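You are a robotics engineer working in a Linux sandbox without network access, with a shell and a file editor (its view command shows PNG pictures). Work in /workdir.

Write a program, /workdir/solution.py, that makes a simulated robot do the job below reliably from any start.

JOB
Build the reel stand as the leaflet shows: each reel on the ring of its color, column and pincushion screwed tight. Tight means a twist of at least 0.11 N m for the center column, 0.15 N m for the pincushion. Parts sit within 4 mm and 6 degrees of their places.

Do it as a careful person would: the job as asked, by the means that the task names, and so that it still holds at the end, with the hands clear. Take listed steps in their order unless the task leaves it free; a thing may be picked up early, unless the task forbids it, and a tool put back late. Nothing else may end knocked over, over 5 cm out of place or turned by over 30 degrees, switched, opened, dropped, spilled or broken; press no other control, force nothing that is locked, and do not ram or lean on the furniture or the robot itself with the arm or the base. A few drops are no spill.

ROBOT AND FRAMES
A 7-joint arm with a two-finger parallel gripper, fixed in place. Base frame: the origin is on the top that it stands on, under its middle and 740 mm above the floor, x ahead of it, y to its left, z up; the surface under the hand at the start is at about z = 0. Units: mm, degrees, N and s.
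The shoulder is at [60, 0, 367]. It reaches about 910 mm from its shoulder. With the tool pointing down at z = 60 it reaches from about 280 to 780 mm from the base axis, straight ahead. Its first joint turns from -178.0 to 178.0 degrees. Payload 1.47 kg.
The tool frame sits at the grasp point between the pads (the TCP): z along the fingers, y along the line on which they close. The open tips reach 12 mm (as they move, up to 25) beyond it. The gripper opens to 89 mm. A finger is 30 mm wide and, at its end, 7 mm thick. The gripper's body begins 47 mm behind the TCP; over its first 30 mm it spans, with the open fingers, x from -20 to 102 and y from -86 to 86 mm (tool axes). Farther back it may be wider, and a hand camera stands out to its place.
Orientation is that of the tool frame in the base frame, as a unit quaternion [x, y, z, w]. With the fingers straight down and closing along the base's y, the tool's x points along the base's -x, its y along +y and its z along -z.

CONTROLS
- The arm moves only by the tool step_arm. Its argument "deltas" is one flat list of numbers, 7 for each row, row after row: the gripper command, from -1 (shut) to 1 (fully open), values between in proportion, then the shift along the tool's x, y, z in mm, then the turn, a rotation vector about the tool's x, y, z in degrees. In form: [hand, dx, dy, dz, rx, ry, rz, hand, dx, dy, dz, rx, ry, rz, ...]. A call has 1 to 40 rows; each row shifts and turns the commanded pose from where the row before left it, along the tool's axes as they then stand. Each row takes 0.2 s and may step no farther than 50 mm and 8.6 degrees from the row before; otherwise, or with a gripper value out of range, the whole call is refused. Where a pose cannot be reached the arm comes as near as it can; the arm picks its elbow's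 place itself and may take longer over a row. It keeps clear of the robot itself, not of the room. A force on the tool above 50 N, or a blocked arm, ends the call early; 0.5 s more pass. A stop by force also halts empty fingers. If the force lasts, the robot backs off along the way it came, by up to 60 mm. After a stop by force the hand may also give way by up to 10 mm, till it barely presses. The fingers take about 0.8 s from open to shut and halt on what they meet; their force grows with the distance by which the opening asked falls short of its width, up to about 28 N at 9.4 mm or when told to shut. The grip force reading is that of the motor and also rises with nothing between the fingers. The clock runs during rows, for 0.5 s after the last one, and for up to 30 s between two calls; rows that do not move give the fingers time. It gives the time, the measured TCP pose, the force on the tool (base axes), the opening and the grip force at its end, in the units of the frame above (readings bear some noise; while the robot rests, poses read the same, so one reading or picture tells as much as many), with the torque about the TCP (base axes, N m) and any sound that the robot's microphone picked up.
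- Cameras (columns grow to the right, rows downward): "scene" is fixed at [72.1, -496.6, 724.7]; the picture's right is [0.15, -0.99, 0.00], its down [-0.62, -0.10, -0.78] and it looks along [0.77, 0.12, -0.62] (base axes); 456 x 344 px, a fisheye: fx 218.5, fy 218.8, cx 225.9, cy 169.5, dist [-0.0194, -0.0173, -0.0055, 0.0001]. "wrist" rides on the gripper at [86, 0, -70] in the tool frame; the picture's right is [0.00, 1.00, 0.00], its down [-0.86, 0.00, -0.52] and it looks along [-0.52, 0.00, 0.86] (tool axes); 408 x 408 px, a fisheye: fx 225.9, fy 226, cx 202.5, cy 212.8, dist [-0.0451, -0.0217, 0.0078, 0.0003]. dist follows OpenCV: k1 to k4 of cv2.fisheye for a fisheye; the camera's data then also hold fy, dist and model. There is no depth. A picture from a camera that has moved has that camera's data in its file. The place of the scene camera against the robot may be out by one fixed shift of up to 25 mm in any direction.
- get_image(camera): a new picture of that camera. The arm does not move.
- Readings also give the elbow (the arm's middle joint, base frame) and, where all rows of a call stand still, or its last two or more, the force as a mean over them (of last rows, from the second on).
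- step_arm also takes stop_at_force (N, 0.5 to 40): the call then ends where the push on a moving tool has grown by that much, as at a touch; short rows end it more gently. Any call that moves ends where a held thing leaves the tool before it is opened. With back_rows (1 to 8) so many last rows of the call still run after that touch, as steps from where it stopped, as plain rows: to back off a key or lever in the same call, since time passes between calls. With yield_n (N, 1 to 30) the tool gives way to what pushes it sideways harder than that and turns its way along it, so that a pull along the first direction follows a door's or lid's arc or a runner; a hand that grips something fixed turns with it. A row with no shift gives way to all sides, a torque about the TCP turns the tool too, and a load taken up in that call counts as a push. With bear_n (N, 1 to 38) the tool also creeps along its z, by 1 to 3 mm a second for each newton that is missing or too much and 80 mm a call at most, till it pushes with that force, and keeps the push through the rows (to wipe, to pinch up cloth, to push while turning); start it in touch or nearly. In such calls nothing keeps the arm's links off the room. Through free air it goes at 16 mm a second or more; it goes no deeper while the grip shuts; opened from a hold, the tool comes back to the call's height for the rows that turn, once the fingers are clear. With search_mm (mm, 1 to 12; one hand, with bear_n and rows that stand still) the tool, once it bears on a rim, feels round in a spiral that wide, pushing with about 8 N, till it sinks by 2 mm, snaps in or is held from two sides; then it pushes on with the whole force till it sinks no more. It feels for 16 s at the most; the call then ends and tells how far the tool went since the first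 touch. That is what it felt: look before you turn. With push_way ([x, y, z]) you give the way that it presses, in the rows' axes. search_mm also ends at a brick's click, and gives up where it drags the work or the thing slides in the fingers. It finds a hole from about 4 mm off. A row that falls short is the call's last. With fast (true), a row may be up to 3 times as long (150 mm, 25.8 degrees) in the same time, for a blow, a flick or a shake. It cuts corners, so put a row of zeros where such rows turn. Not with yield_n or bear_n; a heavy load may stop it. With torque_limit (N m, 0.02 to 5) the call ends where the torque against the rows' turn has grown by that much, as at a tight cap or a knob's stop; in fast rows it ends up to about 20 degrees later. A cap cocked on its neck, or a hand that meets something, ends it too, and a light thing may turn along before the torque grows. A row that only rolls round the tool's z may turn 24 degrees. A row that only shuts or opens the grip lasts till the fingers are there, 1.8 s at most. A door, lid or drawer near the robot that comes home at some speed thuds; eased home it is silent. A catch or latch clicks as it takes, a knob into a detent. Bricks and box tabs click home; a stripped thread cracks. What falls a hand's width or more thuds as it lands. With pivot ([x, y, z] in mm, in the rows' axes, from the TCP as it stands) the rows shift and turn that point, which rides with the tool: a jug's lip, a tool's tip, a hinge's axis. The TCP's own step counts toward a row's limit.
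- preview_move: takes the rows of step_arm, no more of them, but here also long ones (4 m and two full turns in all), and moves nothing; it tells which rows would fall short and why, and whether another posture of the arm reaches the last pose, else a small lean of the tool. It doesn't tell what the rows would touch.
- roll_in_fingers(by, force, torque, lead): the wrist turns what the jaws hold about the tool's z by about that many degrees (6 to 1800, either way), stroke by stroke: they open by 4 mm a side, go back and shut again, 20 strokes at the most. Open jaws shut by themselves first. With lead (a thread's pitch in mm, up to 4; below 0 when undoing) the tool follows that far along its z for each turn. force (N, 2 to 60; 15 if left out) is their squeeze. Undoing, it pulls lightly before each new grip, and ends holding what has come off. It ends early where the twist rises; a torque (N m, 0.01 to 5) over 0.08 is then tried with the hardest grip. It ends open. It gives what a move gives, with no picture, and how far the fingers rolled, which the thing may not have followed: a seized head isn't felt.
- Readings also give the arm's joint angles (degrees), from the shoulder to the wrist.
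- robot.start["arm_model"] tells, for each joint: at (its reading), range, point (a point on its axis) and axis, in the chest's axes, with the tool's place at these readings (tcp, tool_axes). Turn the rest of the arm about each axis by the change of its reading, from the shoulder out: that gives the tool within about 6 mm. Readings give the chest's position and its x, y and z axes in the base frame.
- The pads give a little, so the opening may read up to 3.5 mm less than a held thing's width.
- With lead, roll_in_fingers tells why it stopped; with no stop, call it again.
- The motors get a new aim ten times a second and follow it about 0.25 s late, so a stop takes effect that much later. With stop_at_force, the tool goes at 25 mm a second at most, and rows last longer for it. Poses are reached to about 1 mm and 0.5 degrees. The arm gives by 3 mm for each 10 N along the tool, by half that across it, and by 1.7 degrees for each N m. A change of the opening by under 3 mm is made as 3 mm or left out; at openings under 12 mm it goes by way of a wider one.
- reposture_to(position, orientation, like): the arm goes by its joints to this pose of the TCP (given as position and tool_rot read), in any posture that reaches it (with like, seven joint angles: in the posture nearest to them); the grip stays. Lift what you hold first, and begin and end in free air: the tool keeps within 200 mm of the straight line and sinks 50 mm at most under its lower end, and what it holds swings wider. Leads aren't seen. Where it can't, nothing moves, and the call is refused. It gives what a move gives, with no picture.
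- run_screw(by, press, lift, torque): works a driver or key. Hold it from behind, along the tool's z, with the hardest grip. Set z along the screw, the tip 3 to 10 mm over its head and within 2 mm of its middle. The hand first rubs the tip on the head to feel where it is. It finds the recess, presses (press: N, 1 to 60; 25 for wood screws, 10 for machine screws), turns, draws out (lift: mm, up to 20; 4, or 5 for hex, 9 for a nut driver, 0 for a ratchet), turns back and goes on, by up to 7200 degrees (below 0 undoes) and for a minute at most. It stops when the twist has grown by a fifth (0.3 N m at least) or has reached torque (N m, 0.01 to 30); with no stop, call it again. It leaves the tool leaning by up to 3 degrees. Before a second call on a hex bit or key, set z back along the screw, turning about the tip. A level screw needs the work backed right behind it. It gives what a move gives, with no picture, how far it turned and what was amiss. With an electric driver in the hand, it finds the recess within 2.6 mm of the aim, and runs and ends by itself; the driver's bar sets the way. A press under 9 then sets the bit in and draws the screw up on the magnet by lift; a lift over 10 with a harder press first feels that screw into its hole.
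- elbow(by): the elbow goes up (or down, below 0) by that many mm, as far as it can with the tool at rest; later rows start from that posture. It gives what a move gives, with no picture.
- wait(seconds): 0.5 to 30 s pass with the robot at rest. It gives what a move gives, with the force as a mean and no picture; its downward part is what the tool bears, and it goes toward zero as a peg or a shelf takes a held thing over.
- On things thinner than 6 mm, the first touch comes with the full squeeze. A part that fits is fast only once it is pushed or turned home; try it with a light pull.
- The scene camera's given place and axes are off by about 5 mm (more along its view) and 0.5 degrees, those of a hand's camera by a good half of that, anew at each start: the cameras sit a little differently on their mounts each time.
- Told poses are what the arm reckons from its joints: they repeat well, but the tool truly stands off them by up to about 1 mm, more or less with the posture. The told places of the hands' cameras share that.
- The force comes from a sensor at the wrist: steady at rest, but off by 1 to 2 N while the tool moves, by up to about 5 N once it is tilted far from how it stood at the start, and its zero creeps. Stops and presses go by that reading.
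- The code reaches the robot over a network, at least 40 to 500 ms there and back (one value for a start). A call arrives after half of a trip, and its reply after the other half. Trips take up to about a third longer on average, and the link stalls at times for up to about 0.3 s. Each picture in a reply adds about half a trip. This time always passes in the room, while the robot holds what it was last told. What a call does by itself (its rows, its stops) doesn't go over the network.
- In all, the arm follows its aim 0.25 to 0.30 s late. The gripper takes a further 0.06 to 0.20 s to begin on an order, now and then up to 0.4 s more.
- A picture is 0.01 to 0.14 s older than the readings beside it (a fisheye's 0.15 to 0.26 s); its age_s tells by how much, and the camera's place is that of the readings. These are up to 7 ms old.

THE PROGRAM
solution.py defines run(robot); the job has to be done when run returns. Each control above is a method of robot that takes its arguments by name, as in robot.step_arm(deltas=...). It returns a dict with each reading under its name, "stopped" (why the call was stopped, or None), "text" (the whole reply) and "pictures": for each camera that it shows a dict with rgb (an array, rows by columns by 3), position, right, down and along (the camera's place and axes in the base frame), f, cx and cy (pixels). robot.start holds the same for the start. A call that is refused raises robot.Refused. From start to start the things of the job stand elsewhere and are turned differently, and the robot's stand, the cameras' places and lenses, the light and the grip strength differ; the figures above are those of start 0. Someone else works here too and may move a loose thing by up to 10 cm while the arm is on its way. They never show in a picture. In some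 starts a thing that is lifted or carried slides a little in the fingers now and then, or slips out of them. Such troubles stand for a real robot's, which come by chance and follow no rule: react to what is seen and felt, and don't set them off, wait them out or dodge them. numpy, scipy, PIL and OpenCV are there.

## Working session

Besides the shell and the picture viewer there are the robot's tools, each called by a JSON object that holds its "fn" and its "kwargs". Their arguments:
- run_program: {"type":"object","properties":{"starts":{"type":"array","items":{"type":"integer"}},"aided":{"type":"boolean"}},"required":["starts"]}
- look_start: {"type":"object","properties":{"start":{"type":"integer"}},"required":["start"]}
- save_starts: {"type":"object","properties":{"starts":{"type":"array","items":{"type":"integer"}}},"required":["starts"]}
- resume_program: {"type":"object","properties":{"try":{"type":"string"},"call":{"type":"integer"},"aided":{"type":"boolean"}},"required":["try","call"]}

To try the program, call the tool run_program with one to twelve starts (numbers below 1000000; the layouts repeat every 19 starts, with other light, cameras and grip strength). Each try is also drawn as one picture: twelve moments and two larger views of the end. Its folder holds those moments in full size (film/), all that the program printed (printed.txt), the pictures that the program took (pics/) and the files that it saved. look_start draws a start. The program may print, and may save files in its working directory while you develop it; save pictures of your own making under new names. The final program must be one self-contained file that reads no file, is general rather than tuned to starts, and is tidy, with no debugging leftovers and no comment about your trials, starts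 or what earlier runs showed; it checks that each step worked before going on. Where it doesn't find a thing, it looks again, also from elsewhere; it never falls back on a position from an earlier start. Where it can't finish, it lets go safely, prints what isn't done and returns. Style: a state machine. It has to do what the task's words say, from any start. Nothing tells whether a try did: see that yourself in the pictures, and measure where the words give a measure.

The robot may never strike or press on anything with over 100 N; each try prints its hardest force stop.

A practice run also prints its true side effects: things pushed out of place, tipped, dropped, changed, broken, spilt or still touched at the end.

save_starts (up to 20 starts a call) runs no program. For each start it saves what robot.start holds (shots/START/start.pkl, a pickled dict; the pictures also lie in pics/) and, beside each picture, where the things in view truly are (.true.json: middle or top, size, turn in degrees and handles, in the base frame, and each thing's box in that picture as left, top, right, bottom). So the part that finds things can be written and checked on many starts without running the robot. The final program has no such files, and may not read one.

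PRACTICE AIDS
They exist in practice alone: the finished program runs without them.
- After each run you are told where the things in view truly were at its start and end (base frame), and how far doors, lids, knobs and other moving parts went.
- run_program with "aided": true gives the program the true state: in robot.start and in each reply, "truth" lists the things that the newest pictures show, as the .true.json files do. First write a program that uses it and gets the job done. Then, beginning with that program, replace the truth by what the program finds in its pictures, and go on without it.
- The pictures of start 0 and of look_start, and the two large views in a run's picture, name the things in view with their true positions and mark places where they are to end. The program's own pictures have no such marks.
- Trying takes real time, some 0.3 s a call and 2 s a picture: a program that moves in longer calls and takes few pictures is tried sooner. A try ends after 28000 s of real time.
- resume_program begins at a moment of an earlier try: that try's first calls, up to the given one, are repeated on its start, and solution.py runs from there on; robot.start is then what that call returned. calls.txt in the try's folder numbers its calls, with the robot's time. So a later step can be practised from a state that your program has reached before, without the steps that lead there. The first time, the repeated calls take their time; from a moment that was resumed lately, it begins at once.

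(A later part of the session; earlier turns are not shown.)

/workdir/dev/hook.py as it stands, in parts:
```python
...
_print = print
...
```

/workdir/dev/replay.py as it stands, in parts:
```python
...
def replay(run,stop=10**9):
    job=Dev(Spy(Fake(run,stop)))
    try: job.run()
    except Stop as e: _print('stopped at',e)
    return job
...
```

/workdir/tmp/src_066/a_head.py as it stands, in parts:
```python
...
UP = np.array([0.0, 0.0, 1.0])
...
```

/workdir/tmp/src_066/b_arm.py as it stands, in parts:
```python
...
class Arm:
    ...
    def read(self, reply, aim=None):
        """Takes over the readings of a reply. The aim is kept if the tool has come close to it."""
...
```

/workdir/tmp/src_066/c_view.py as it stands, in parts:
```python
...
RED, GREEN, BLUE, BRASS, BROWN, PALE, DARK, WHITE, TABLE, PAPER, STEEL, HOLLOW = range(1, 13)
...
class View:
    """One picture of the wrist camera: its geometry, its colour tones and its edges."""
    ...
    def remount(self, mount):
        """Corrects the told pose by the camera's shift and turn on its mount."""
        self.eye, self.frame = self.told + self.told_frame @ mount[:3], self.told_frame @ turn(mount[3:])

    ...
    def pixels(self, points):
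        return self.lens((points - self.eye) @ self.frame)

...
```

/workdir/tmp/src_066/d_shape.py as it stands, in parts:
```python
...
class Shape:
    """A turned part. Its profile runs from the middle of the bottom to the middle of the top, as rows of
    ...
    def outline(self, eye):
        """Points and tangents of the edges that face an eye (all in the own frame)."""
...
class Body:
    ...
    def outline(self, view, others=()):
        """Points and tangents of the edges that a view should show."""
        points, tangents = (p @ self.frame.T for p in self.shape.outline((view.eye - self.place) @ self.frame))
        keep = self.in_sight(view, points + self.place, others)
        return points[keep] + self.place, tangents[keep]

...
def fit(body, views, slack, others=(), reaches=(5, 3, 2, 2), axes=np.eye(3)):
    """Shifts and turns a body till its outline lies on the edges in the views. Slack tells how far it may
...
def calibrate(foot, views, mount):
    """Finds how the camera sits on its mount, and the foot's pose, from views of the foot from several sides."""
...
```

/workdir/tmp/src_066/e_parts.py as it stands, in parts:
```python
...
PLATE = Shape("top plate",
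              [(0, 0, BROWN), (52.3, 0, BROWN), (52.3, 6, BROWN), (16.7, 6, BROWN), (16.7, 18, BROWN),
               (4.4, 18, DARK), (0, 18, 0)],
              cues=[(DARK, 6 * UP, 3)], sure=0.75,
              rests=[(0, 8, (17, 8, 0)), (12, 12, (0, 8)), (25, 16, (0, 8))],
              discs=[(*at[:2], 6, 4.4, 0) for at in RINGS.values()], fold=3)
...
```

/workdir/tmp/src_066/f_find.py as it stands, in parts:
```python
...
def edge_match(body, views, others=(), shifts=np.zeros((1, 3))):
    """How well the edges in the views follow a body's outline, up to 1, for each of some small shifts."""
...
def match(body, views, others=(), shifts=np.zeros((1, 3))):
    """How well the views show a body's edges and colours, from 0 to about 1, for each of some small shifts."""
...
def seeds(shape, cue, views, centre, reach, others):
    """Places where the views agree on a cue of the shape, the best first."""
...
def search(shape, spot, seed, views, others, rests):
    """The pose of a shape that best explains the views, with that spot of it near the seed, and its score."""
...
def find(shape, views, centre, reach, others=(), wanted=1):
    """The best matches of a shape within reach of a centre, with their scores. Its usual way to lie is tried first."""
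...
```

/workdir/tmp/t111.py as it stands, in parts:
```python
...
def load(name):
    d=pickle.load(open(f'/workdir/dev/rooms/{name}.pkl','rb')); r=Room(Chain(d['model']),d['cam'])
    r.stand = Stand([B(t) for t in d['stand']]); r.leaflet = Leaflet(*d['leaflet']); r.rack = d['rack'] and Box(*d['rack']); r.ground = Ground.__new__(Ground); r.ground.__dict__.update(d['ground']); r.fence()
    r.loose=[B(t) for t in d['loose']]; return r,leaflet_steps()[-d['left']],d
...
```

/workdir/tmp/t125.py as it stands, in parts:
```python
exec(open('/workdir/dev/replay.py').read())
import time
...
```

View /workdir/tmp/m.png

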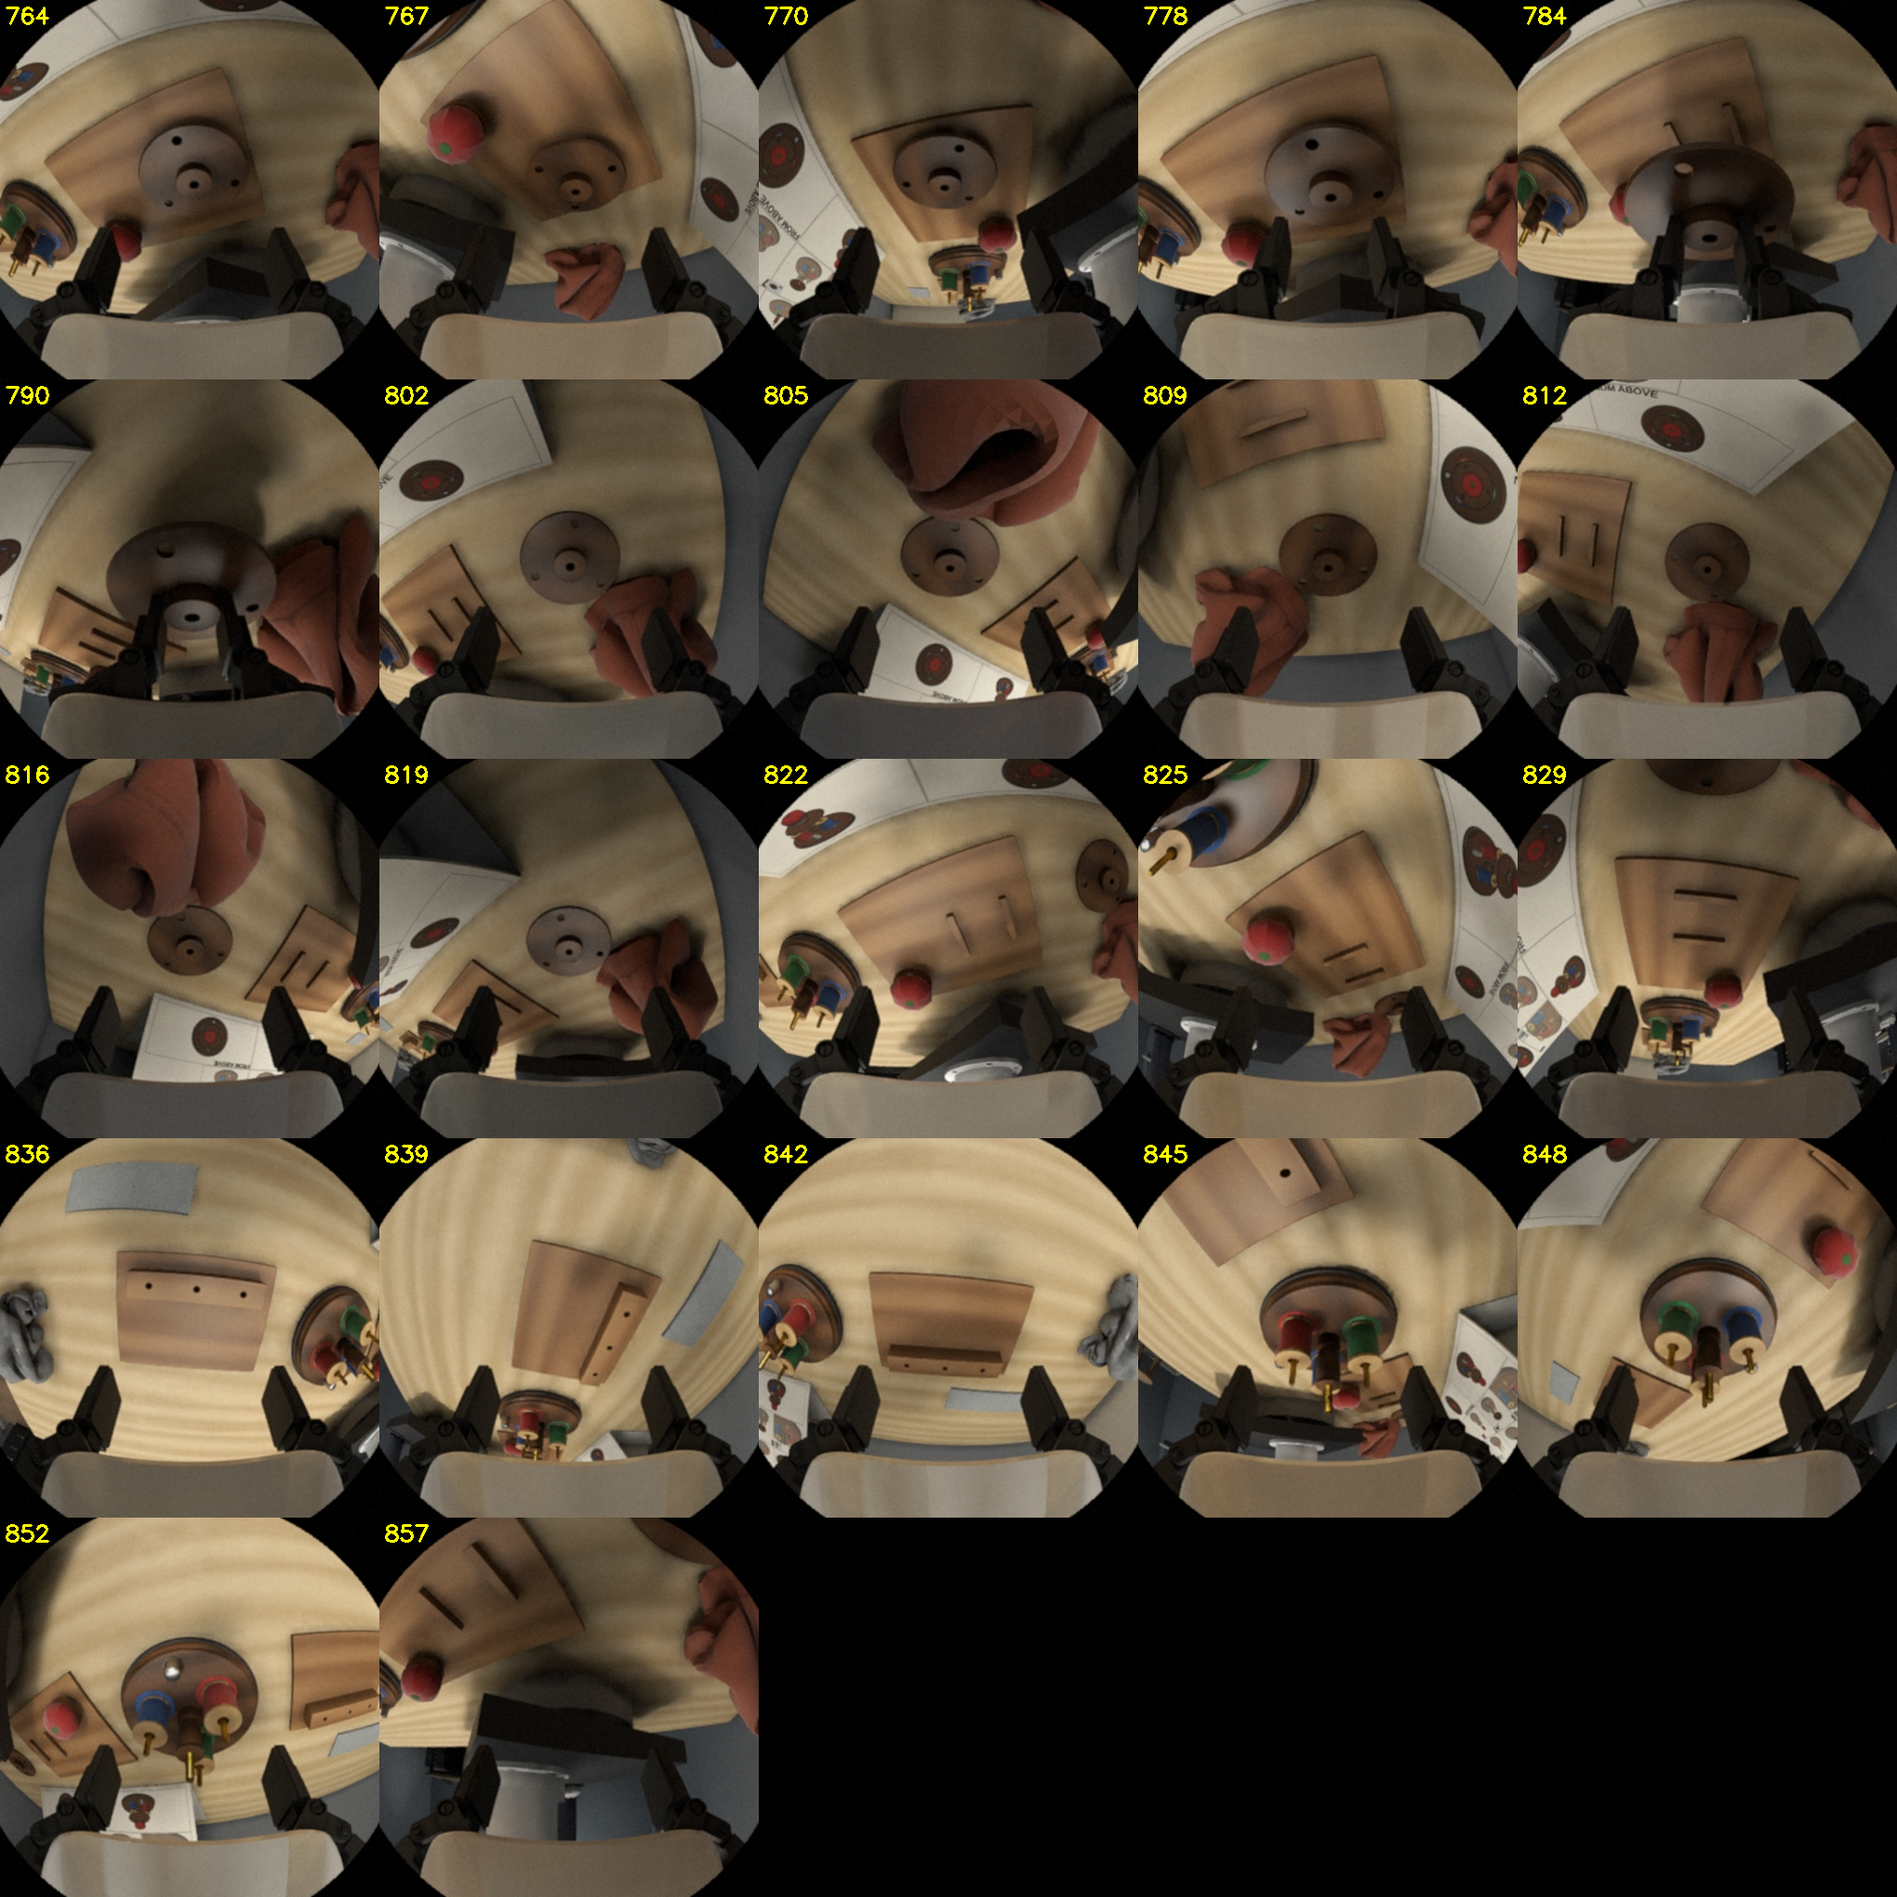

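```bash
cd /workdir && export OMP_NUM_THREADS=1 && cat > tmp/finalpics.py <<'EOF'
import json
def final_views(run,calls,width=88.8,hue=np.array([.135,-.24])):
    fs=sorted(glob.glob(f'/workdir/runs/{run}/pics/*wrist.json'),key=lambda f:int(f.split('/')[-1].split('_')[0]))
    gi=[l.split() for l in open(f'/workdir/runs/{run}/calls.txt') if l.split()[-1]=='get_image']
    m={int(c[0]):f for f,c in zip(fs[::-1],gi[::-1])}
    out=[]
    for n in calls:
        d=json.load(open(m[n])); d['rgb']=np.ascontiguousarray(cv2.imread(m[n][:-4]+'png')[...,::-1])
        out.append(View(d,width,np.zeros(6),hue))
    return out
EOF
cat > tmp/t129.py <<'EOF'
exec(open('/workdir/dev/replay.py').read()); exec(open('/workdir/tmp/finalpics.py').read())
c=np.array([80,-320,9.])
for calls in ((802,805,809),(812,816,819)):
    views=final_views('066_start1018',calls)
    _print('seeds',[p.round().tolist() for p in seeds(PLATE,PLATE.cues[0],views,c,130,[])[:7]])
    _print('find',[(round(s,2),b.middle.round().tolist(),round(b.tilt)) for s,b in find(PLATE,views,c,130)[:3]])
    s,b=search(PLATE,6*UP,c,views,[],PLATE.rests[:1]); _print('search',round(s,2),b.middle.round(),b.tilt, edge_match(b,views))
    P2=Shape.__new__(Shape); P2.__dict__.update(PLATE.__dict__)
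    for cue in ((DARK,18*UP,3),(BROWN,6*UP,30),(BROWN,6*UP,20)):
        for reach in (130,300):
            _print(cue,reach,[p.round().tolist() for p in seeds(P2,cue,views,c,reach,[])[:5]])
EOF
python3 tmp/t129.py
```

```text
seeds [[145.0, -450.0, 8.0], [148.0, -192.0, 8.0], [109.0, -198.0, 24.0], [112.0, -264.0, 32.0], [124.0, -225.0, 32.0], [124.0, -204.0, 32.0], [136.0, -234.0, 32.0]]
find [(np.float64(0.29), [134.0, -180.0, 39.0], 27), (np.float64(0.26), [104.0, -207.0, 30.0], 26), (np.float64(0.25), [119.0, -196.0, 17.0], 0)]
search 0.42 [  85. -323.    9.] 0.00011706665786327951 [0.3]
(7, array([ 0.,  0., 18.]), 3) 130 [[115.0, -201.0, 32.0], [109.0, -210.0, 40.0], [136.0, -192.0, 16.0], [184.0, -276.0, 16.0], [199.0, -207.0, 40.0]]
(7, array([ 0.,  0., 18.]), 3) 300 [[212.0, -179.0, 16.0], [200.0, -170.0, 16.0], [155.0, -107.0, 40.0], [164.0, -95.0, 32.0], [176.0, -83.0, 24.0]]
(5, array([0., 0., 6.]), 30) 130 [[208.0, -222.0, 8.0], [82.0, -336.0, 8.0], [76.0, -324.0, 32.0], [-50.0, -372.0, 8.0], [-50.0, -192.0, 8.0]]
(5, array([0., 0., 6.]), 30) 300 [[80.0, -338.0, 8.0], [134.0, -170.0, 24.0], [188.0, -218.0, 16.0], [80.0, -326.0, 32.0], [206.0, -110.0, 8.0]]
(5, array([0., 0., 6.]), 20) 130 [[82.0, -348.0, 8.0], [208.0, -240.0, 8.0], [82.0, -336.0, 24.0], [76.0, -324.0, 32.0], [136.0, -192.0, 8.0]]
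(5, array([0., 0., 6.]), 20) 300 [[80.0, -344.0, 8.0], [80.0, -326.0, 32.0], [200.0, -242.0, 8.0], [104.0, -170.0, 8.0], [188.0, -236.0, 24.0]]
seeds [[163.0, -192.0, 8.0], [148.0, -450.0, 8.0], [169.0, -240.0, 16.0], [127.0, -258.0, 16.0], [34.0, -324.0, 24.0], [148.0, -198.0, 24.0], [133.0, -285.0, 32.0]]
find [(np.float64(0.37), [174.0, -235.0, 32.0], 27), (np.float64(0.33), [159.0, -189.0, 40.0], 23), (np.float64(0.26), [174.0, -188.0, 9.0], 0)]
search 0.51 [  84. -328.    9.] 0.00011560044725609897 [0.4]
(7, array([ 0.,  0., 18.]), 3) 130 [[178.0, -225.0, 24.0], [181.0, -237.0, 40.0], [82.0, -327.0, 16.0], [142.0, -192.0, 16.0], [169.0, -213.0, 16.0]]
(7, array([ 0.,  0., 18.]), 3) 300 [[203.0, -167.0, 16.0], [188.0, -155.0, 16.0], [176.0, -146.0, 16.0], [299.0, -83.0, 40.0], [176.0, -224.0, 24.0]]
(5, array([0., 0., 6.]), 30) 130 [[166.0, -192.0, 8.0], [154.0, -192.0, 16.0], [142.0, -192.0, 32.0], [88.0, -324.0, 8.0], [-50.0, -378.0, 8.0]]
(5, array([0., 0., 6.]), 30) 300 [[140.0, -188.0, 32.0], [128.0, -170.0, 16.0], [236.0, -152.0, 24.0], [254.0, -146.0, 16.0], [380.0, -20.0, 16.0]]
(5, array([0., 0., 6.]), 20) 130 [[136.0, -192.0, 8.0], [124.0, -192.0, 16.0], [208.0, -252.0, 8.0], [100.0, -330.0, 8.0], [94.0, -318.0, 16.0]]
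(5, array([0., 0., 6.]), 20) 300 [[104.0, -170.0, 8.0], [380.0, -20.0, 8.0], [110.0, -182.0, 24.0], [116.0, -194.0, 32.0], [86.0, -338.0, 16.0]]
```

```bash
cd /workdir && export OMP_NUM_THREADS=1 && cat > tmp/t130.py <<'EOF'
exec(open('/workdir/dev/replay.py').read()); exec(open('/workdir/tmp/finalpics.py').read())
c=np.array([83,-326,9.])
views=final_views('066_start1018',(802,805,809,812,816,819))
s,b=search(PLATE,6*UP,c,views[:3],[],PLATE.rests[:1]); _print(s,b.middle)
b2=b
for _ in range(3): b2=fit(b2,views,[4,4,4,4,4,4])
_print(b2.middle,b2.tilt,match(b2,views),[edge_match(b2,[v]) for v in views])
m,b3,err=calibrate(b,views,np.zeros(6)); _print(m,b3.middle,b3.tilt,err)
rows=[]
for body in (b,b2):
    ims=[]
    for v in views:
        im=cv2.resize(np.ascontiguousarray(v.rgb),None,fx=2.5,fy=2.5,interpolation=cv2.INTER_CUBIC)
        im=(255*(im/255.)**0.7).astype(np.uint8)
        for u in v.pixels(body.outline(v,[])[0]): cv2.circle(im,tuple((u*2.5+.75).round().astype(int)),1,(255,0,255),-1)
        u=v.pixels(body.middle)*2.5; ims.append(cv2.getRectSubPix(im,(330,330),(float(u[0]),float(u[1]))))
    rows.append(np.hstack(ims))
cv2.imwrite('/workdir/tmp/m.png',np.vstack(rows)[...,::-1])
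EOF
python3 tmp/t130.py; cat runs/066_start1018/pics/982_wrist.json
```

```text
0.4199809859671644 [  85.3 -323.5    9. ]
[  81.4 -325.4    2.7] 0.773073847823322 [0.7] [array([0.5]), array([0.4]), array([0.5]), array([0.5]), array([0.4]), array([0.5])]
[-1.5  3.7 -0.5 -0.  -0.1 -0.1] [  81.  -324.7    9. ] 0.00011706354451253863 0.29849760864503283
{"position": [301.1, 311.1, 210.6], "right": [0.6461, -0.7633, -0.0021], "down": [-0.5926, -0.5034, 0.6287], "along": [-0.481, -0.4049, -0.7776], "f": 225.9, "cx": 202.5, "cy": 212.8, "fy": 226.0, "dist": [-0.0451, -0.0217, 0.0078, 0.0003], "model": "fisheye", "age_s": 0.167}
```

View /workdir/tmp/m.png

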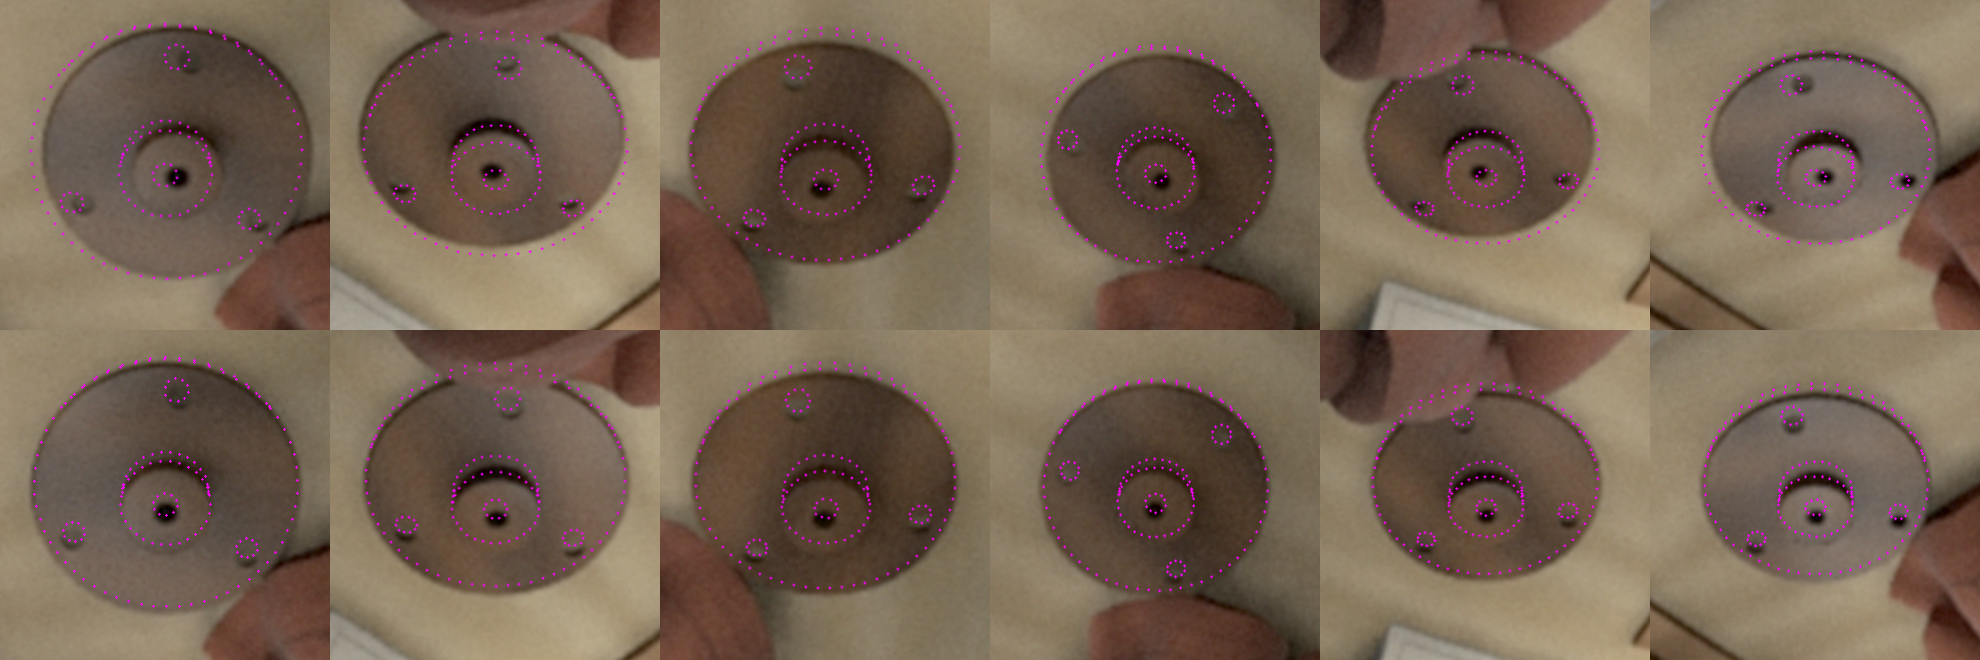

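```bash
cd /workdir && export OMP_NUM_THREADS=1 && cat > tmp/t129.py <<'EOF'
exec(open('/workdir/dev/replay.py').read()); exec(open('/workdir/tmp/finalpics.py').read())
c=np.array([81,-325,9.])
allv=final_views('066_start1018',(802,805,809,812,816,819))
s,b=search(PLATE,6*UP,c,allv[:3],[],PLATE.rests[:1])
m,b,err=calibrate(b,allv,np.zeros(6))
for v in allv: v.remount(m)
for views in (allv[:3],allv[3:]):
    _print('seeds',[p.round().tolist() for p in seeds(PLATE,PLATE.cues[0],views,c,130,[])[:7]])
    _print('find',[(round(s,2),b.middle.round().tolist(),round(b.tilt)) for s,b in find(PLATE,views,c,130)[:3]])
    s,b=search(PLATE,6*UP,c,views,[],PLATE.rests[:1]); _print('search',round(s,2),b.middle.round(),b.tilt, edge_match(b,views))
    P2=Shape.__new__(Shape); P2.__dict__.update(PLATE.__dict__)
    for cue in ((DARK,18*UP,3),(BROWN,6*UP,30),(BROWN,6*UP,20)):
        for reach in (130,300):
            _print(cue,reach,[p.round().tolist() for p in seeds(P2,cue,views,c,reach,[])[:7]])
EOF
python3 tmp/t129.py; grep -n "top plate" runs/06[2-5]*/log.txt | grep -i "shift\|purpose\|not to be seen" | head -40
```

```text
seeds [[146.0, -455.0, 16.0], [125.0, -269.0, 32.0], [107.0, -200.0, 32.0], [131.0, -203.0, 32.0], [209.0, -299.0, 32.0], [131.0, -242.0, 32.0], [161.0, -275.0, 16.0]]
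find [(np.float64(0.28), [145.0, -188.0, 37.0], 23), (np.float64(0.26), [108.0, -206.0, 31.0], 25), (np.float64(0.26), [123.0, -195.0, 17.0], 0)]
search 0.88 [  81. -325.    9.] 0.00011614460038573916 [0.6]
(7, array([ 0.,  0., 18.]), 3) 130 [[80.0, -326.0, 16.0], [200.0, -197.0, 40.0], [179.0, -218.0, 16.0], [113.0, -209.0, 40.0], [131.0, -197.0, 24.0], [122.0, -203.0, 32.0], [161.0, -233.0, 40.0]]
(7, array([ 0.,  0., 18.]), 3) 300 [[81.0, -325.0, 16.0], [189.0, -154.0, 16.0], [204.0, -190.0, 32.0], [213.0, -172.0, 16.0], [177.0, -145.0, 16.0], [159.0, -106.0, 40.0], [171.0, -94.0, 32.0]]
(5, array([0., 0., 6.]), 30) 130 [[209.0, -215.0, 8.0], [83.0, -335.0, 8.0], [-49.0, -371.0, 16.0], [-19.0, -359.0, 32.0], [-49.0, -197.0, 16.0]]
(5, array([0., 0., 6.]), 30) 300 [[81.0, -337.0, 8.0], [135.0, -175.0, 32.0], [189.0, -223.0, 16.0], [201.0, -115.0, 16.0], [213.0, -103.0, 8.0], [291.0, -25.0, 32.0], [303.0, -25.0, 24.0]]
(5, array([0., 0., 6.]), 20) 130 [[83.0, -347.0, 8.0], [209.0, -239.0, 8.0], [83.0, -335.0, 32.0], [149.0, -197.0, 8.0], [137.0, -197.0, 16.0], [191.0, -239.0, 32.0], [-49.0, -377.0, 16.0]]
(5, array([0., 0., 6.]), 20) 300 [[81.0, -349.0, 8.0], [81.0, -337.0, 32.0], [201.0, -241.0, 8.0], [105.0, -169.0, 8.0], [189.0, -235.0, 32.0], [117.0, -175.0, 32.0], [291.0, -25.0, 32.0]]
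seeds [[146.0, -455.0, 16.0], [131.0, -449.0, 32.0], [83.0, -323.0, 8.0], [149.0, -197.0, 24.0], [179.0, -239.0, 16.0], [-25.0, -293.0, 16.0], [116.0, -260.0, 32.0]]
find [(np.float64(0.89), [81.0, -325.0, 9.0], 0), (np.float64(0.04), [130.0, -460.0, 26.0], 0), (np.float64(0.03), [152.0, -458.0, 9.0], 0)]
search 0.89 [  81. -325.    9.] 0.00012702878017164675 [0.6]
(7, array([ 0.,  0., 18.]), 3) 130 [[173.0, -215.0, 16.0], [161.0, -206.0, 16.0], [152.0, -197.0, 16.0], [80.0, -323.0, 16.0], [182.0, -224.0, 24.0], [140.0, -200.0, 24.0], [80.0, -353.0, 32.0]]
(7, array([ 0.,  0., 18.]), 3) 300 [[141.0, -190.0, 16.0], [180.0, -145.0, 16.0], [198.0, -160.0, 16.0], [210.0, -169.0, 16.0], [165.0, -208.0, 16.0], [81.0, -325.0, 16.0], [300.0, -85.0, 40.0]]
(5, array([0., 0., 6.]), 30) 130 [[179.0, -197.0, 8.0], [167.0, -197.0, 16.0], [149.0, -197.0, 32.0], [89.0, -329.0, 8.0], [-49.0, -377.0, 16.0]]
(5, array([0., 0., 6.]), 30) 300 [[135.0, -181.0, 32.0], [129.0, -169.0, 16.0], [243.0, -151.0, 24.0], [261.0, -139.0, 16.0], [363.0, -25.0, 24.0], [381.0, -25.0, 16.0], [273.0, -127.0, 8.0]]
(5, array([0., 0., 6.]), 20) 130 [[149.0, -197.0, 8.0], [137.0, -197.0, 16.0], [209.0, -245.0, 8.0], [125.0, -197.0, 32.0], [95.0, -335.0, 16.0], [89.0, -323.0, 32.0], [-25.0, -377.0, 24.0]]
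(5, array([0., 0., 6.]), 20) 300 [[381.0, -25.0, 8.0], [105.0, -163.0, 8.0], [105.0, -175.0, 16.0], [111.0, -187.0, 32.0], [369.0, -25.0, 16.0], [303.0, -115.0, 8.0], [99.0, -331.0, 8.0]]
runs/065_start210/log.txt:194:## top plate: dropped on purpose
runs/065_start210/log.txt:209:## top plate: dropped on purpose
runs/065_start210/log.txt:230:## top plate: dropped on purpose
runs/065_start211/log.txt:181:## top plate: dropped on purpose
runs/065_start211/log.txt:202:## top plate: dropped on purpose
runs/065_start211/log.txt:223:## top plate: dropped on purpose
runs/065_start212/log.txt:198:## top plate: dropped on purpose
runs/065_start212/log.txt:281:## top plate: dropped on purpose
runs/065_start212/log.txt:308:## top plate: dropped on purpose
runs/065_start215/log.txt:202:## top plate: dropped on purpose
runs/065_start215/log.txt:330:## top plate: it is not to be seen
runs/065_start216/log.txt:181:## top plate: dropped on purpose
runs/065_start216/log.txt:201:## top plate: dropped on purpose
runs/065_start216/log.txt:263:## top plate: it is not to be seen
runs/065_start216/log.txt:336:## top plate: dropped on purpose
runs/065_start216/log.txt:406:## top plate: it is not to be seen
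runs/065_start216/log.txt:474:## top plate: it is not to be seen
runs/065_start217/log.txt:196:## top plate: dropped on purpose
runs/065_start217/log.txt:303:## top plate: it is not to be seen
runs/065_start223/log.txt:201:## top plate: dropped on purpose
runs/065_start223/log.txt:256:## top plate: it is not to be seen
runs/065_start223/log.txt:308:## top plate: it is not to be seen
```

```bash
cd /workdir && sed -n 150,434p src/g_room.py
```

```text
    def __init__(self, cost, lean, place, frame, joints, opening, body):
        self.cost, self.lean, self.place, self.frame = cost, lean, place, frame
        self.joints, self.opening, self.held = joints, opening, body.within(place, frame)


class Room:
    """What is known to stand on the table, and which poses of the arm suit it."""

    def __init__(self, chain, scene_camera):
        self.chain, self.camera = chain, Box(scene_camera, [30, 30, 30])
        self.stand = self.leaflet = self.rack = self.ground = None
        self.loose, self.walls = [], []
        self.failed = []                    # poses of the hand that did not work out

    @property
    def screens(self):
        """The fixed things that are cut out of the pictures."""
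        return [PLINTH] + [self.leaflet] * bool(self.leaflet)

    def fence(self):
        """Shuts the work place off: behind the leaflet, under the shelf over it, and far to both sides of the foot."""
        frame, foot = turn(self.leaflet.yaw * UP), self.stand.foot.place
        self.walls = [self.camera, Box(self.leaflet.front + frame @ [400, 0, 400], [200, 900, 400], frame),
                      Box(foot + frame @ [280, 0, 700], [200, 900, 100], frame),
                      *(Box(foot + frame @ [0, side * 810, 400], [900, 200, 400], frame) for side in (-1, 1))]

    def bodies(self, skip=None):
        """The parts, on the stand or loose."""
        return [body for body in (self.stand.parts if self.stand else []) + self.loose if body is not skip]

    def things(self, skip=None):
        """All that the arm has to keep clear of."""
        return [MAST] + self.screens + self.walls + [self.rack] * bool(self.rack) + self.bodies(skip)

    def arm_clearance(self, joints):
        """How far forearm and wrist keep from table, things and the arm's base, and the whole arm from the mast."""
        points = self.chain.forward(joints)[0]
        flange = points[:, 7] + 190 * unit(points[:, 6] - points[:, 7])
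        links = np.concatenate([np.linspace(points[:, 3], points[:, 5], 7, axis=1),
                                np.linspace(points[:, 5], flange, 3, axis=1)], 1)
        whole = np.concatenate([np.linspace(points[:, 1], points[:, 2], 6, axis=1), links], 1)
        things = [thing for thing in self.things() if thing not in (PLINTH, MAST)]
        trunk = length((links - SHOULDER)[..., :2]) + np.maximum(links[..., 2] - 400, 0)
        return np.min([clearance(links, things, 58.0), clearance(links, [PLINTH], 42.0), trunk.min(1) - 112,
                       links[..., 2].min(1) - 70, length((whole - MAST.middle)[..., :2]).min(1) - 72], 0)

    def hand_clearance(self, places, frames, opening, skip=None):
        """The distance of the hand from the things, and of all but its finger tips from the ground."""
        hand, pads = hand_points(opening)

        def gaps(points):
            above = (points[..., 2] - self.ground.height(points))[:, pads > 0].min(1)
            return np.minimum(clearance(points, self.things(skip), pads), above - 3)

        return over_poses(gaps, hand, places, frames)

    def postures(self, places, frames, now):
        """Joint angles for these poses and how awkward each is; without end where it is out of reach."""
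        joints, reached = self.chain.inverse(places, frames)
        cost = abs(joints - now).max(1) / 200 + (joints[:, 6] / 140) ** 8 + (joints[:, 4] / 70) ** 2
        for shift in (0, -60 * frames[:, :, 2], np.maximum(190 - places[:, 2:], 0) * UP):
            raised, reaches = self.chain.inverse(places + shift, frames, joints)
            reached &= reaches & (raised[:, 3] > 28) & (raised[:, 1] < 90)
            cost += (ramp(raised[:, 3], 166, 178) + ramp(raised[:, 3], 60, 30)) / 2 + abs(raised[:, 2]) / 60
            cost += ramp(raised[:, 3], FOLDED - 3.5, FOLDED - 0.5) + ramp(raised[:, 0], 100, 108) * (raised[:, 1] > 0)
        for place, frame in self.failed:
            alike = ramp(length(turn_between(frame, frames)), 30, 10)
            cost += alike * np.interp(length(places - place), [10, 25, 70, 80], [8, 4, 4, 0])
        return joints, np.where(reached & (self.arm_clearance(joints) > 8), cost, np.inf)

    def vantage(self, target, distance, floor, earlier, now, held=None, opening=OPEN):
        """A pose from which the camera sees the target, from another side than the earlier eyes did."""
        yaws, leans, more = combos(np.arange(0, 360, 20), (-35, -20, -8, 5, 20, 35), (0, 70)).T
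        frames, (hand, pads) = tool_frame(yaws, leans), hand_points(opening, held)
        ways = frames @ SIGHT
        places = target - (distance + more)[:, None] * ways - frames @ CAMERA
        back = np.maximum(0, floor + 8 - posed(hand, places, frames)[..., 2].min(1)) / -ways[:, 2]
        places = places - back[:, None] * ways
        eyes = places + frames @ CAMERA
        joints, cost = self.postures(places, frames, now)
        repeats = sum(5 * ramp(angle(ways, target - eye), 45, 0) for eye in earlier)
        cost += abs(leans) / 30 + (more + back) / 60 + repeats
        probes = target + np.array([[0, 0, 0], [12, 0, 0], [-12, 0, 0], [0, 12, 0], [0, -12, 0]])[:, None] + 0 * eyes
        for thing in self.things():
            if thing.gap(target) > 8:
                cost += sum(thing.hides(probe, eyes) for probe in probes) * (1.5 if thing in self.screens else 0.5)
        for k in np.argsort(cost)[:np.isfinite(cost).sum()]:
            if clearance(places[k] + hand @ frames[k].T, self.things(), pads) > 20:
                return places[k], frames[k], joints[k]
        raise Trouble("no place to look from")

    def route(self, start, goal, hand, pads, floor):
        """Postures for the arm to swing through from start to goal. The way is raised till it is clear; if that
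        does not help, the arm is drawn in before it swings round."""
        direct = np.linspace(start, goal, int((abs(goal - start) / [45, 45, 45, 45, 90, 50, 150]).max()) + 2)
        drawn_in = np.tile([0.0, -27, 0, 160, 0, 47, 0], (len(direct), 1))
        drawn_in[:, [0, 6]] = np.clip(direct[:, [0, 6]] + direct[:, [2, 4]], -160, 160)
        low, high = np.sort(self.chain.forward(direct)[0][[0, -1], 7, 2])
        for way, ceiling in ((direct, max(high, HIGH) + 60), (np.vstack([start, drawn_in, goal]), 520)):
            for height in np.arange(low, ceiling, 20):
                postures = np.vstack([start, self.chain.raised(way, height), goal])
                if self.is_clear(postures, hand, pads, floor):
                    return postures[1:][abs(np.diff(postures, axis=0)).max(1) > 0.3]
        raise Trouble("no clear way for the arm")

    def is_clear(self, postures, hand, pads, floor):
        """Whether the arm and its hand keep off all things while they swing through these postures.
        But for the first and the last leg, the hand also stays above the floor."""
        path = np.linspace(postures[:-1], postures[1:], 12, axis=1).reshape(-1, 7)
        links, _, frames = self.chain.forward(path)
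        swept = posed(hand, links[:, 7], frames)
        if swept[12:-12, :, 2].min() < floor:
            return False
        for gaps in (self.arm_clearance(path), clearance(swept, self.walls, pads) + 20):
            if gaps.min() < min(gaps[0] - 4, gaps[-1] - 4, 5):
                return False
        gaps = clearance(swept, [thing for thing in self.things() if thing not in self.walls], pads)
        first, last = np.minimum([gaps[0] - 3, gaps[-1] - 3], 14)
        return gaps[:12].min() > first and gaps[-12:].min() > last and gaps[12:-12].min() > max(min(first, last), 8)

    def grasps(self, body, step, views, now):
        """Ways to take a body, the best first."""
        flips = [body.axis] + [-body.axis] * (body.shape is ROD or body.shape in REELS.values())
        ways = []
        for axis in flips:
            frame = turn(bearing(axis) * UP) @ turn([0, angle(axis, UP), 0])
            widest = 180 if body.tilt > OVERTURNED and len(flips) == 1 else 90
            leans = sorted(range(-widest, widest + 1, 15), key=abs)
            yaws, leans, heights = combos(np.arange(0, 360, 10), leans, step.grips).T
            frames = frame @ tool_frame(yaws, leans)
            places = body.middle + np.outer(heights - body.shape.height / 2, axis)
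            if widest > 90 and body.shape is THIMBLE:       # by the very tips, so that it can be laid right down
                places -= 20 * frames[:, :, 2]
            ways += [(p, f, lean, axis, step.grips.index(h)) for p, f, lean, h in zip(places, frames, leans, heights)
                     if f[2, 2] < -0.3 and abs(f[2, 1]) < (0.75 if abs(axis[2]) > 0.5 else 0.55)]
        places, frames, leans, axes, ranks = (np.array(column) for column in zip(*ways))
        ground = body.lowest + (7 if body.shape is PLATE else 0.7 if body.shape is ROD else 2)
        rises = UP - frames[:, :, 1] * frames[:, 2:, 1]
        places += np.maximum(0, ground - tip_heights(places, frames, step.width + 6))[:, None] * rises / rises[:, 2:]
        line = body.place + np.outer(np.arange(0, 61.0 if body.shape is COLUMN else body.shape.height), body.axis)
        local = (line - places[:, None]) @ frames
        inside = np.minimum(15 - abs(local[..., 0]), 18 - abs(local[..., 2] - tip_reach(step.width) + 18))
        cover = (inside > 0).sum(1) * (inside.max(1) > step.width / 5)      # the length of its axis between the pads
        joints, cost = self.postures(places, frames, now)
        cost += (abs(leans) / 25 + angle(frames[:, :, 2], -UP) / 45 + 0.2 * ranks + 2 * ramp(cover, 22, 4)
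                 + 3 * abs(frames[:, 2, 1]))
        cost += 0.06 * length((places - body.middle)[:, :2]) * (abs(body.axis[2]) < 0.5)
        keep, found = np.flatnonzero(np.isfinite(cost) & (cover >= 4)), []
        poses = places[keep], frames[keep]
        doubt = over_poses(partial(clutter, views), hand_points(step.width + 15)[0], *poses)
        cost[keep] += (8 if body.shape is ROD else 1) * doubt
        for opening in (min(step.width + 15, OPEN), step.width + 8):
            hand, pads = hand_points(opening)
            gaps = self.hand_clearance(*poses, opening, body)
            good = (gaps > 0) & (over_poses(partial(clearance, things=[body], pads=pads / 2), hand, *poses) > 1)
            for k, gap in zip(keep[good], gaps[good]):
                held = Body(body.shape, body.middle - body.shape.height / 2 * axes[k],
                            body.frame if body.shape.fold else tipped(axes[k]))
                total = cost[k] + 2.5 * ramp(gap, 12, 1) + (opening < step.width + 9)
                found.append(Grasp(total, leans[k], places[k], frames[k], joints[k], opening, held))
        return sorted(found, key=lambda grasp: grasp.cost)

    def way_out(self, grasp, body):
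        """The shift that frees a grasped body from under an overhang, so that it can be lifted; or None."""
        hand, pads = hand_points(grasp.opening, grasp.held)
        points, rises = grasp.place + hand @ grasp.frame.T, np.outer(np.arange(10, 100, 15), UP)[:, None]
        if clearance(points + rises, [PLINTH], pads).min() > 4:
            return np.zeros(3)
        slides, ways = combos((12, 20, 30, 45), bearing(-grasp.frame[:, 2]) + np.array([-30, 0, 30])).T
        shifts = slides[:, None] * (heading(ways) + 0.3 * UP)
        gaps = [clearance(points + shift + rises, self.things(body), pads).min() for shift in shifts]
        return shifts[np.argmax(gaps)] if max(gaps) > 2 else None

    def placings(self, held, width, goals, now, skip=None):
        """The best of the goals (bodies) for a held part: its cost, the goal, and the hand's pose and joints there."""
        frames = np.array([goal.frame @ held.frame.T for goal in goals])
        places = np.array([goal.place for goal in goals]) - frames @ held.place
        falls = np.maximum(0, -tip_heights(places, frames, width))
        places += np.outer(falls, UP)
        joints, cost = self.postures(places, frames, now)
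        gaps = self.hand_clearance(places, frames, width + 9, skip)
        cost = np.where(gaps > 0, cost + 2.5 * ramp(gaps, 12, 0) + falls / 2, np.inf)
        if goals[0].tilt > 60:              # it has to stay on its side, and be taken again from its top end
            middles, axes = np.array([[goal.middle + 8 * UP, goal.axis] for goal in goals]).swapaxes(0, 1)
            again = middles, tool_frame(bearing(-axes), np.full(len(goals), 53))
            blocked = 5 * (self.hand_clearance(*again, width + 15, skip) < 3)
            cost += np.minimum(self.postures(*again, now)[1] + blocked, 5) + max(0, goals[0].tilt - 104) / 2
        sights = np.linspace(places + frames @ CAMERA, places + frames @ held.place, 30, axis=1)[:, 10:27]
        screens = [body for body in self.bodies(skip) if body.gap(goals[0].middle) > 6 and body.shape is not FOOT]
        cost += sum(1.2 * ramp(clearance(sights + rise * UP, screens), 12, 0) for rise in (0, 30))
        k = cost.argmin()
        return cost[k], goals[k].moved(falls[k] * UP), places[k], frames[k], joints[k]

    def home(self, step):
        """The part of a step at its final place on the stand."""
        return Body(step.shape, step.spot + step.home * UP).carried(self.stand.foot.place, self.stand.foot.frame)

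    def seats(self, step):
        """The part of a step where it is let go on the stand, turned in all the ways that fit."""
        spins = range(0, 360, 120 if step.shape.fold else 10)
        return [self.home(step).moved((step.rest - step.home) * UP, spin * UP) for spin in spins]

    def berths(self, body, near, skip=None):
        """A body, tilted as it is, on the best free spots of the table between the arm's base and the wall."""
        spots, found, inward = self.ground.spots, [], heading(self.leaflet.yaw)
        room = np.min([thing.gap(spots + 25 * UP) for thing in self.things(skip)], 0)
        cost = length(spots - near) / 400 + 3 * ramp(room, 110, 30)
        cost += 1.5 * ramp((spots - self.leaflet.front) @ inward, -60, 20)
        cost += abs(length(spots - SHOULDER * [1, 1, 0]) - (560 if body.tilt > 60 else 440)) / 80
        cost += 20 * ramp((spots - SHOULDER) @ inward, -20, -40)
        for _ in range(4):
            spot = spots[cost.argmin()]
            cost += 3 * (length(spots - spot) < 70)
            found += [body.moved((spot - body.middle) * [1, 1, 0] - body.lowest * UP, spin * UP)
                      for spin in np.arange(0, 360, 20) + bearing(SHOULDER - spot) - bearing(body.axis)]
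        return found

    def goals(self, purpose, step, held, place, frame, skip=None):
        """Where a held part may go: on the stand, upright on the table, or elsewhere on the table as it lies."""
        if purpose == FIT:
            return self.seats(step)
        part = Body(held.shape, place) if purpose == STAND_UP else held.carried(place, frame)
        leaned = [held.carried(place, tool_frame(0, lean)) for lean in range(56, -35, -2)]
        if part.tilt > OVERTURNED:
            part = min(leaned, key=lambda body: abs(body.tilt - (98 if held.shape is THIMBLE else 86)))
        elif purpose == STAND_UP and held.shape is THIMBLE:     # nearly upright will do: it rocks onto its rim
            part = min(leaned, key=lambda body: body.tilt)
        return self.berths(part, place, skip)

    def plan(self, body, step, views, now):
        """The best grasp of a body, what it is taken for, and the shift that frees it; or None."""
        upright = Body(step.shape, step.grips[0] * UP, turn([180, 0, 0]))
        again = 1.5 + 3 * step.pickups + min(self.placings(upright, step.width, self.seats(step), now, body)[0], 5)
        purposes = [(FIT, 0, step.lean), (STAND_UP, again, 50 if body.shape is not ROD else -1),
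                    (SHIFT, again + 2 + 4 * step.pickups, 180)]
        options = [(grasp.cost + extra, purpose, grasp) for grasp in self.grasps(body, step, views, now)
                   for purpose, extra, lean in purposes if abs(grasp.lean) <= lean]
        best, tried = (np.inf,), set()
        for cost, purpose, grasp in sorted(options, key=lambda option: option[0]):
            kind = (purpose, grasp.lean, round(grasp.held.place[2] / 3))
            if cost < best[0] and kind not in tried and (shift := self.way_out(grasp, body)) is not None:
                tried.add(kind)
                goals = self.goals(purpose, step, grasp.held, grasp.place, grasp.frame, body)
                cost += self.placings(grasp.held, step.width, goals, now, body)[0]
                best = min(best, (cost, grasp, purpose, shift), key=lambda plan: plan[0])
        return best[1:] if best[0] < np.inf else None

    def presses(self, body, now):
        """Poses of the shut hand with its tips on top of a body, their joints, and how awkward each is."""
        lying, crests = body.tilt > 60, []
        for along in (0, -0.3, 0.3) if lying else (0,):
            plumb = body.middle + along * body.shape.height * body.axis + np.outer(np.arange(0, body.reach, 0.5), UP)
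            crests.append(plumb[body.gap(plumb) < 0.5][-1])
        which, yaws, leans, sides = combos(range(len(crests)), np.arange(0, 360, 20),
                                           (0, -20, 20, -40, 40, -60, 60), (0, -4, 4)).T
        frames, touch = tool_frame(yaws, leans), np.c_[-15 * np.sign(leans), sides, tip_reach(0) + 0 * sides]
        places = np.array(crests)[which.astype(int)] - (frames @ touch[..., None])[..., 0]
        joints, cost = self.postures(places, frames, now)
        gaps = self.hand_clearance(places, frames, 0, body)
        cost += abs(leans) / 15 + abs(sides) / 4 + (which > 0) + 2 * ramp(gaps, 8, 0)
        keep = (gaps > 0) & np.isfinite(cost)
        return places[keep], frames[keep], joints[keep], cost[keep]

    def tug(self, body, now):
        """The press and the shift that best drag a body into the open.
        A body that lies rolls by half of a sideways shift."""
        places, frames, joints, cost = self.presses(body, now)
        spans, ways = combos((26, 40, 60), np.arange(0, 360, 20) + bearing(body.axis)).T
        shifts = spans[:, None] * heading(ways)
        rolls = (shifts - np.outer(shifts @ body.axis, body.axis)) * (body.tilt > 60)
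        rims = body.place + body.shape.rims[::7, 0] @ body.frame.T + (shifts - rolls / 2)[:, None]
        room = np.min([thing.gap(rims) for thing in self.things(body)], 0).clip(max=30)
        room += 50 * ramp(length((rims - SHOULDER)[..., :2]), 100, 240)
        room += 50 * ramp(np.min([wall.gap(rims) for wall in self.walls], 0), 0, 140)
        room -= self.ground.height(rims) * 4 / body.shape.radius
        cost = cost[:, None] + abs(frames[:, :, 1] @ rolls.T) / 10 + spans / 30 - (room.mean(1) + room.min(1)) / 3
        cost += 100 * (length(rolls) > 27)
        for k, j in zip(*np.unravel_index(cost.argsort(axis=None)[:300], cost.shape)):
            way = places[k] + np.outer((0.3, 0.6, 1), shifts[j])
            if self.hand_clearance(way, frames[[k] * 3], 0, body).min() > 0:
                return places[k], frames[k], joints[k], shifts[j]
        raise Trouble("the hand cannot get at it")
```

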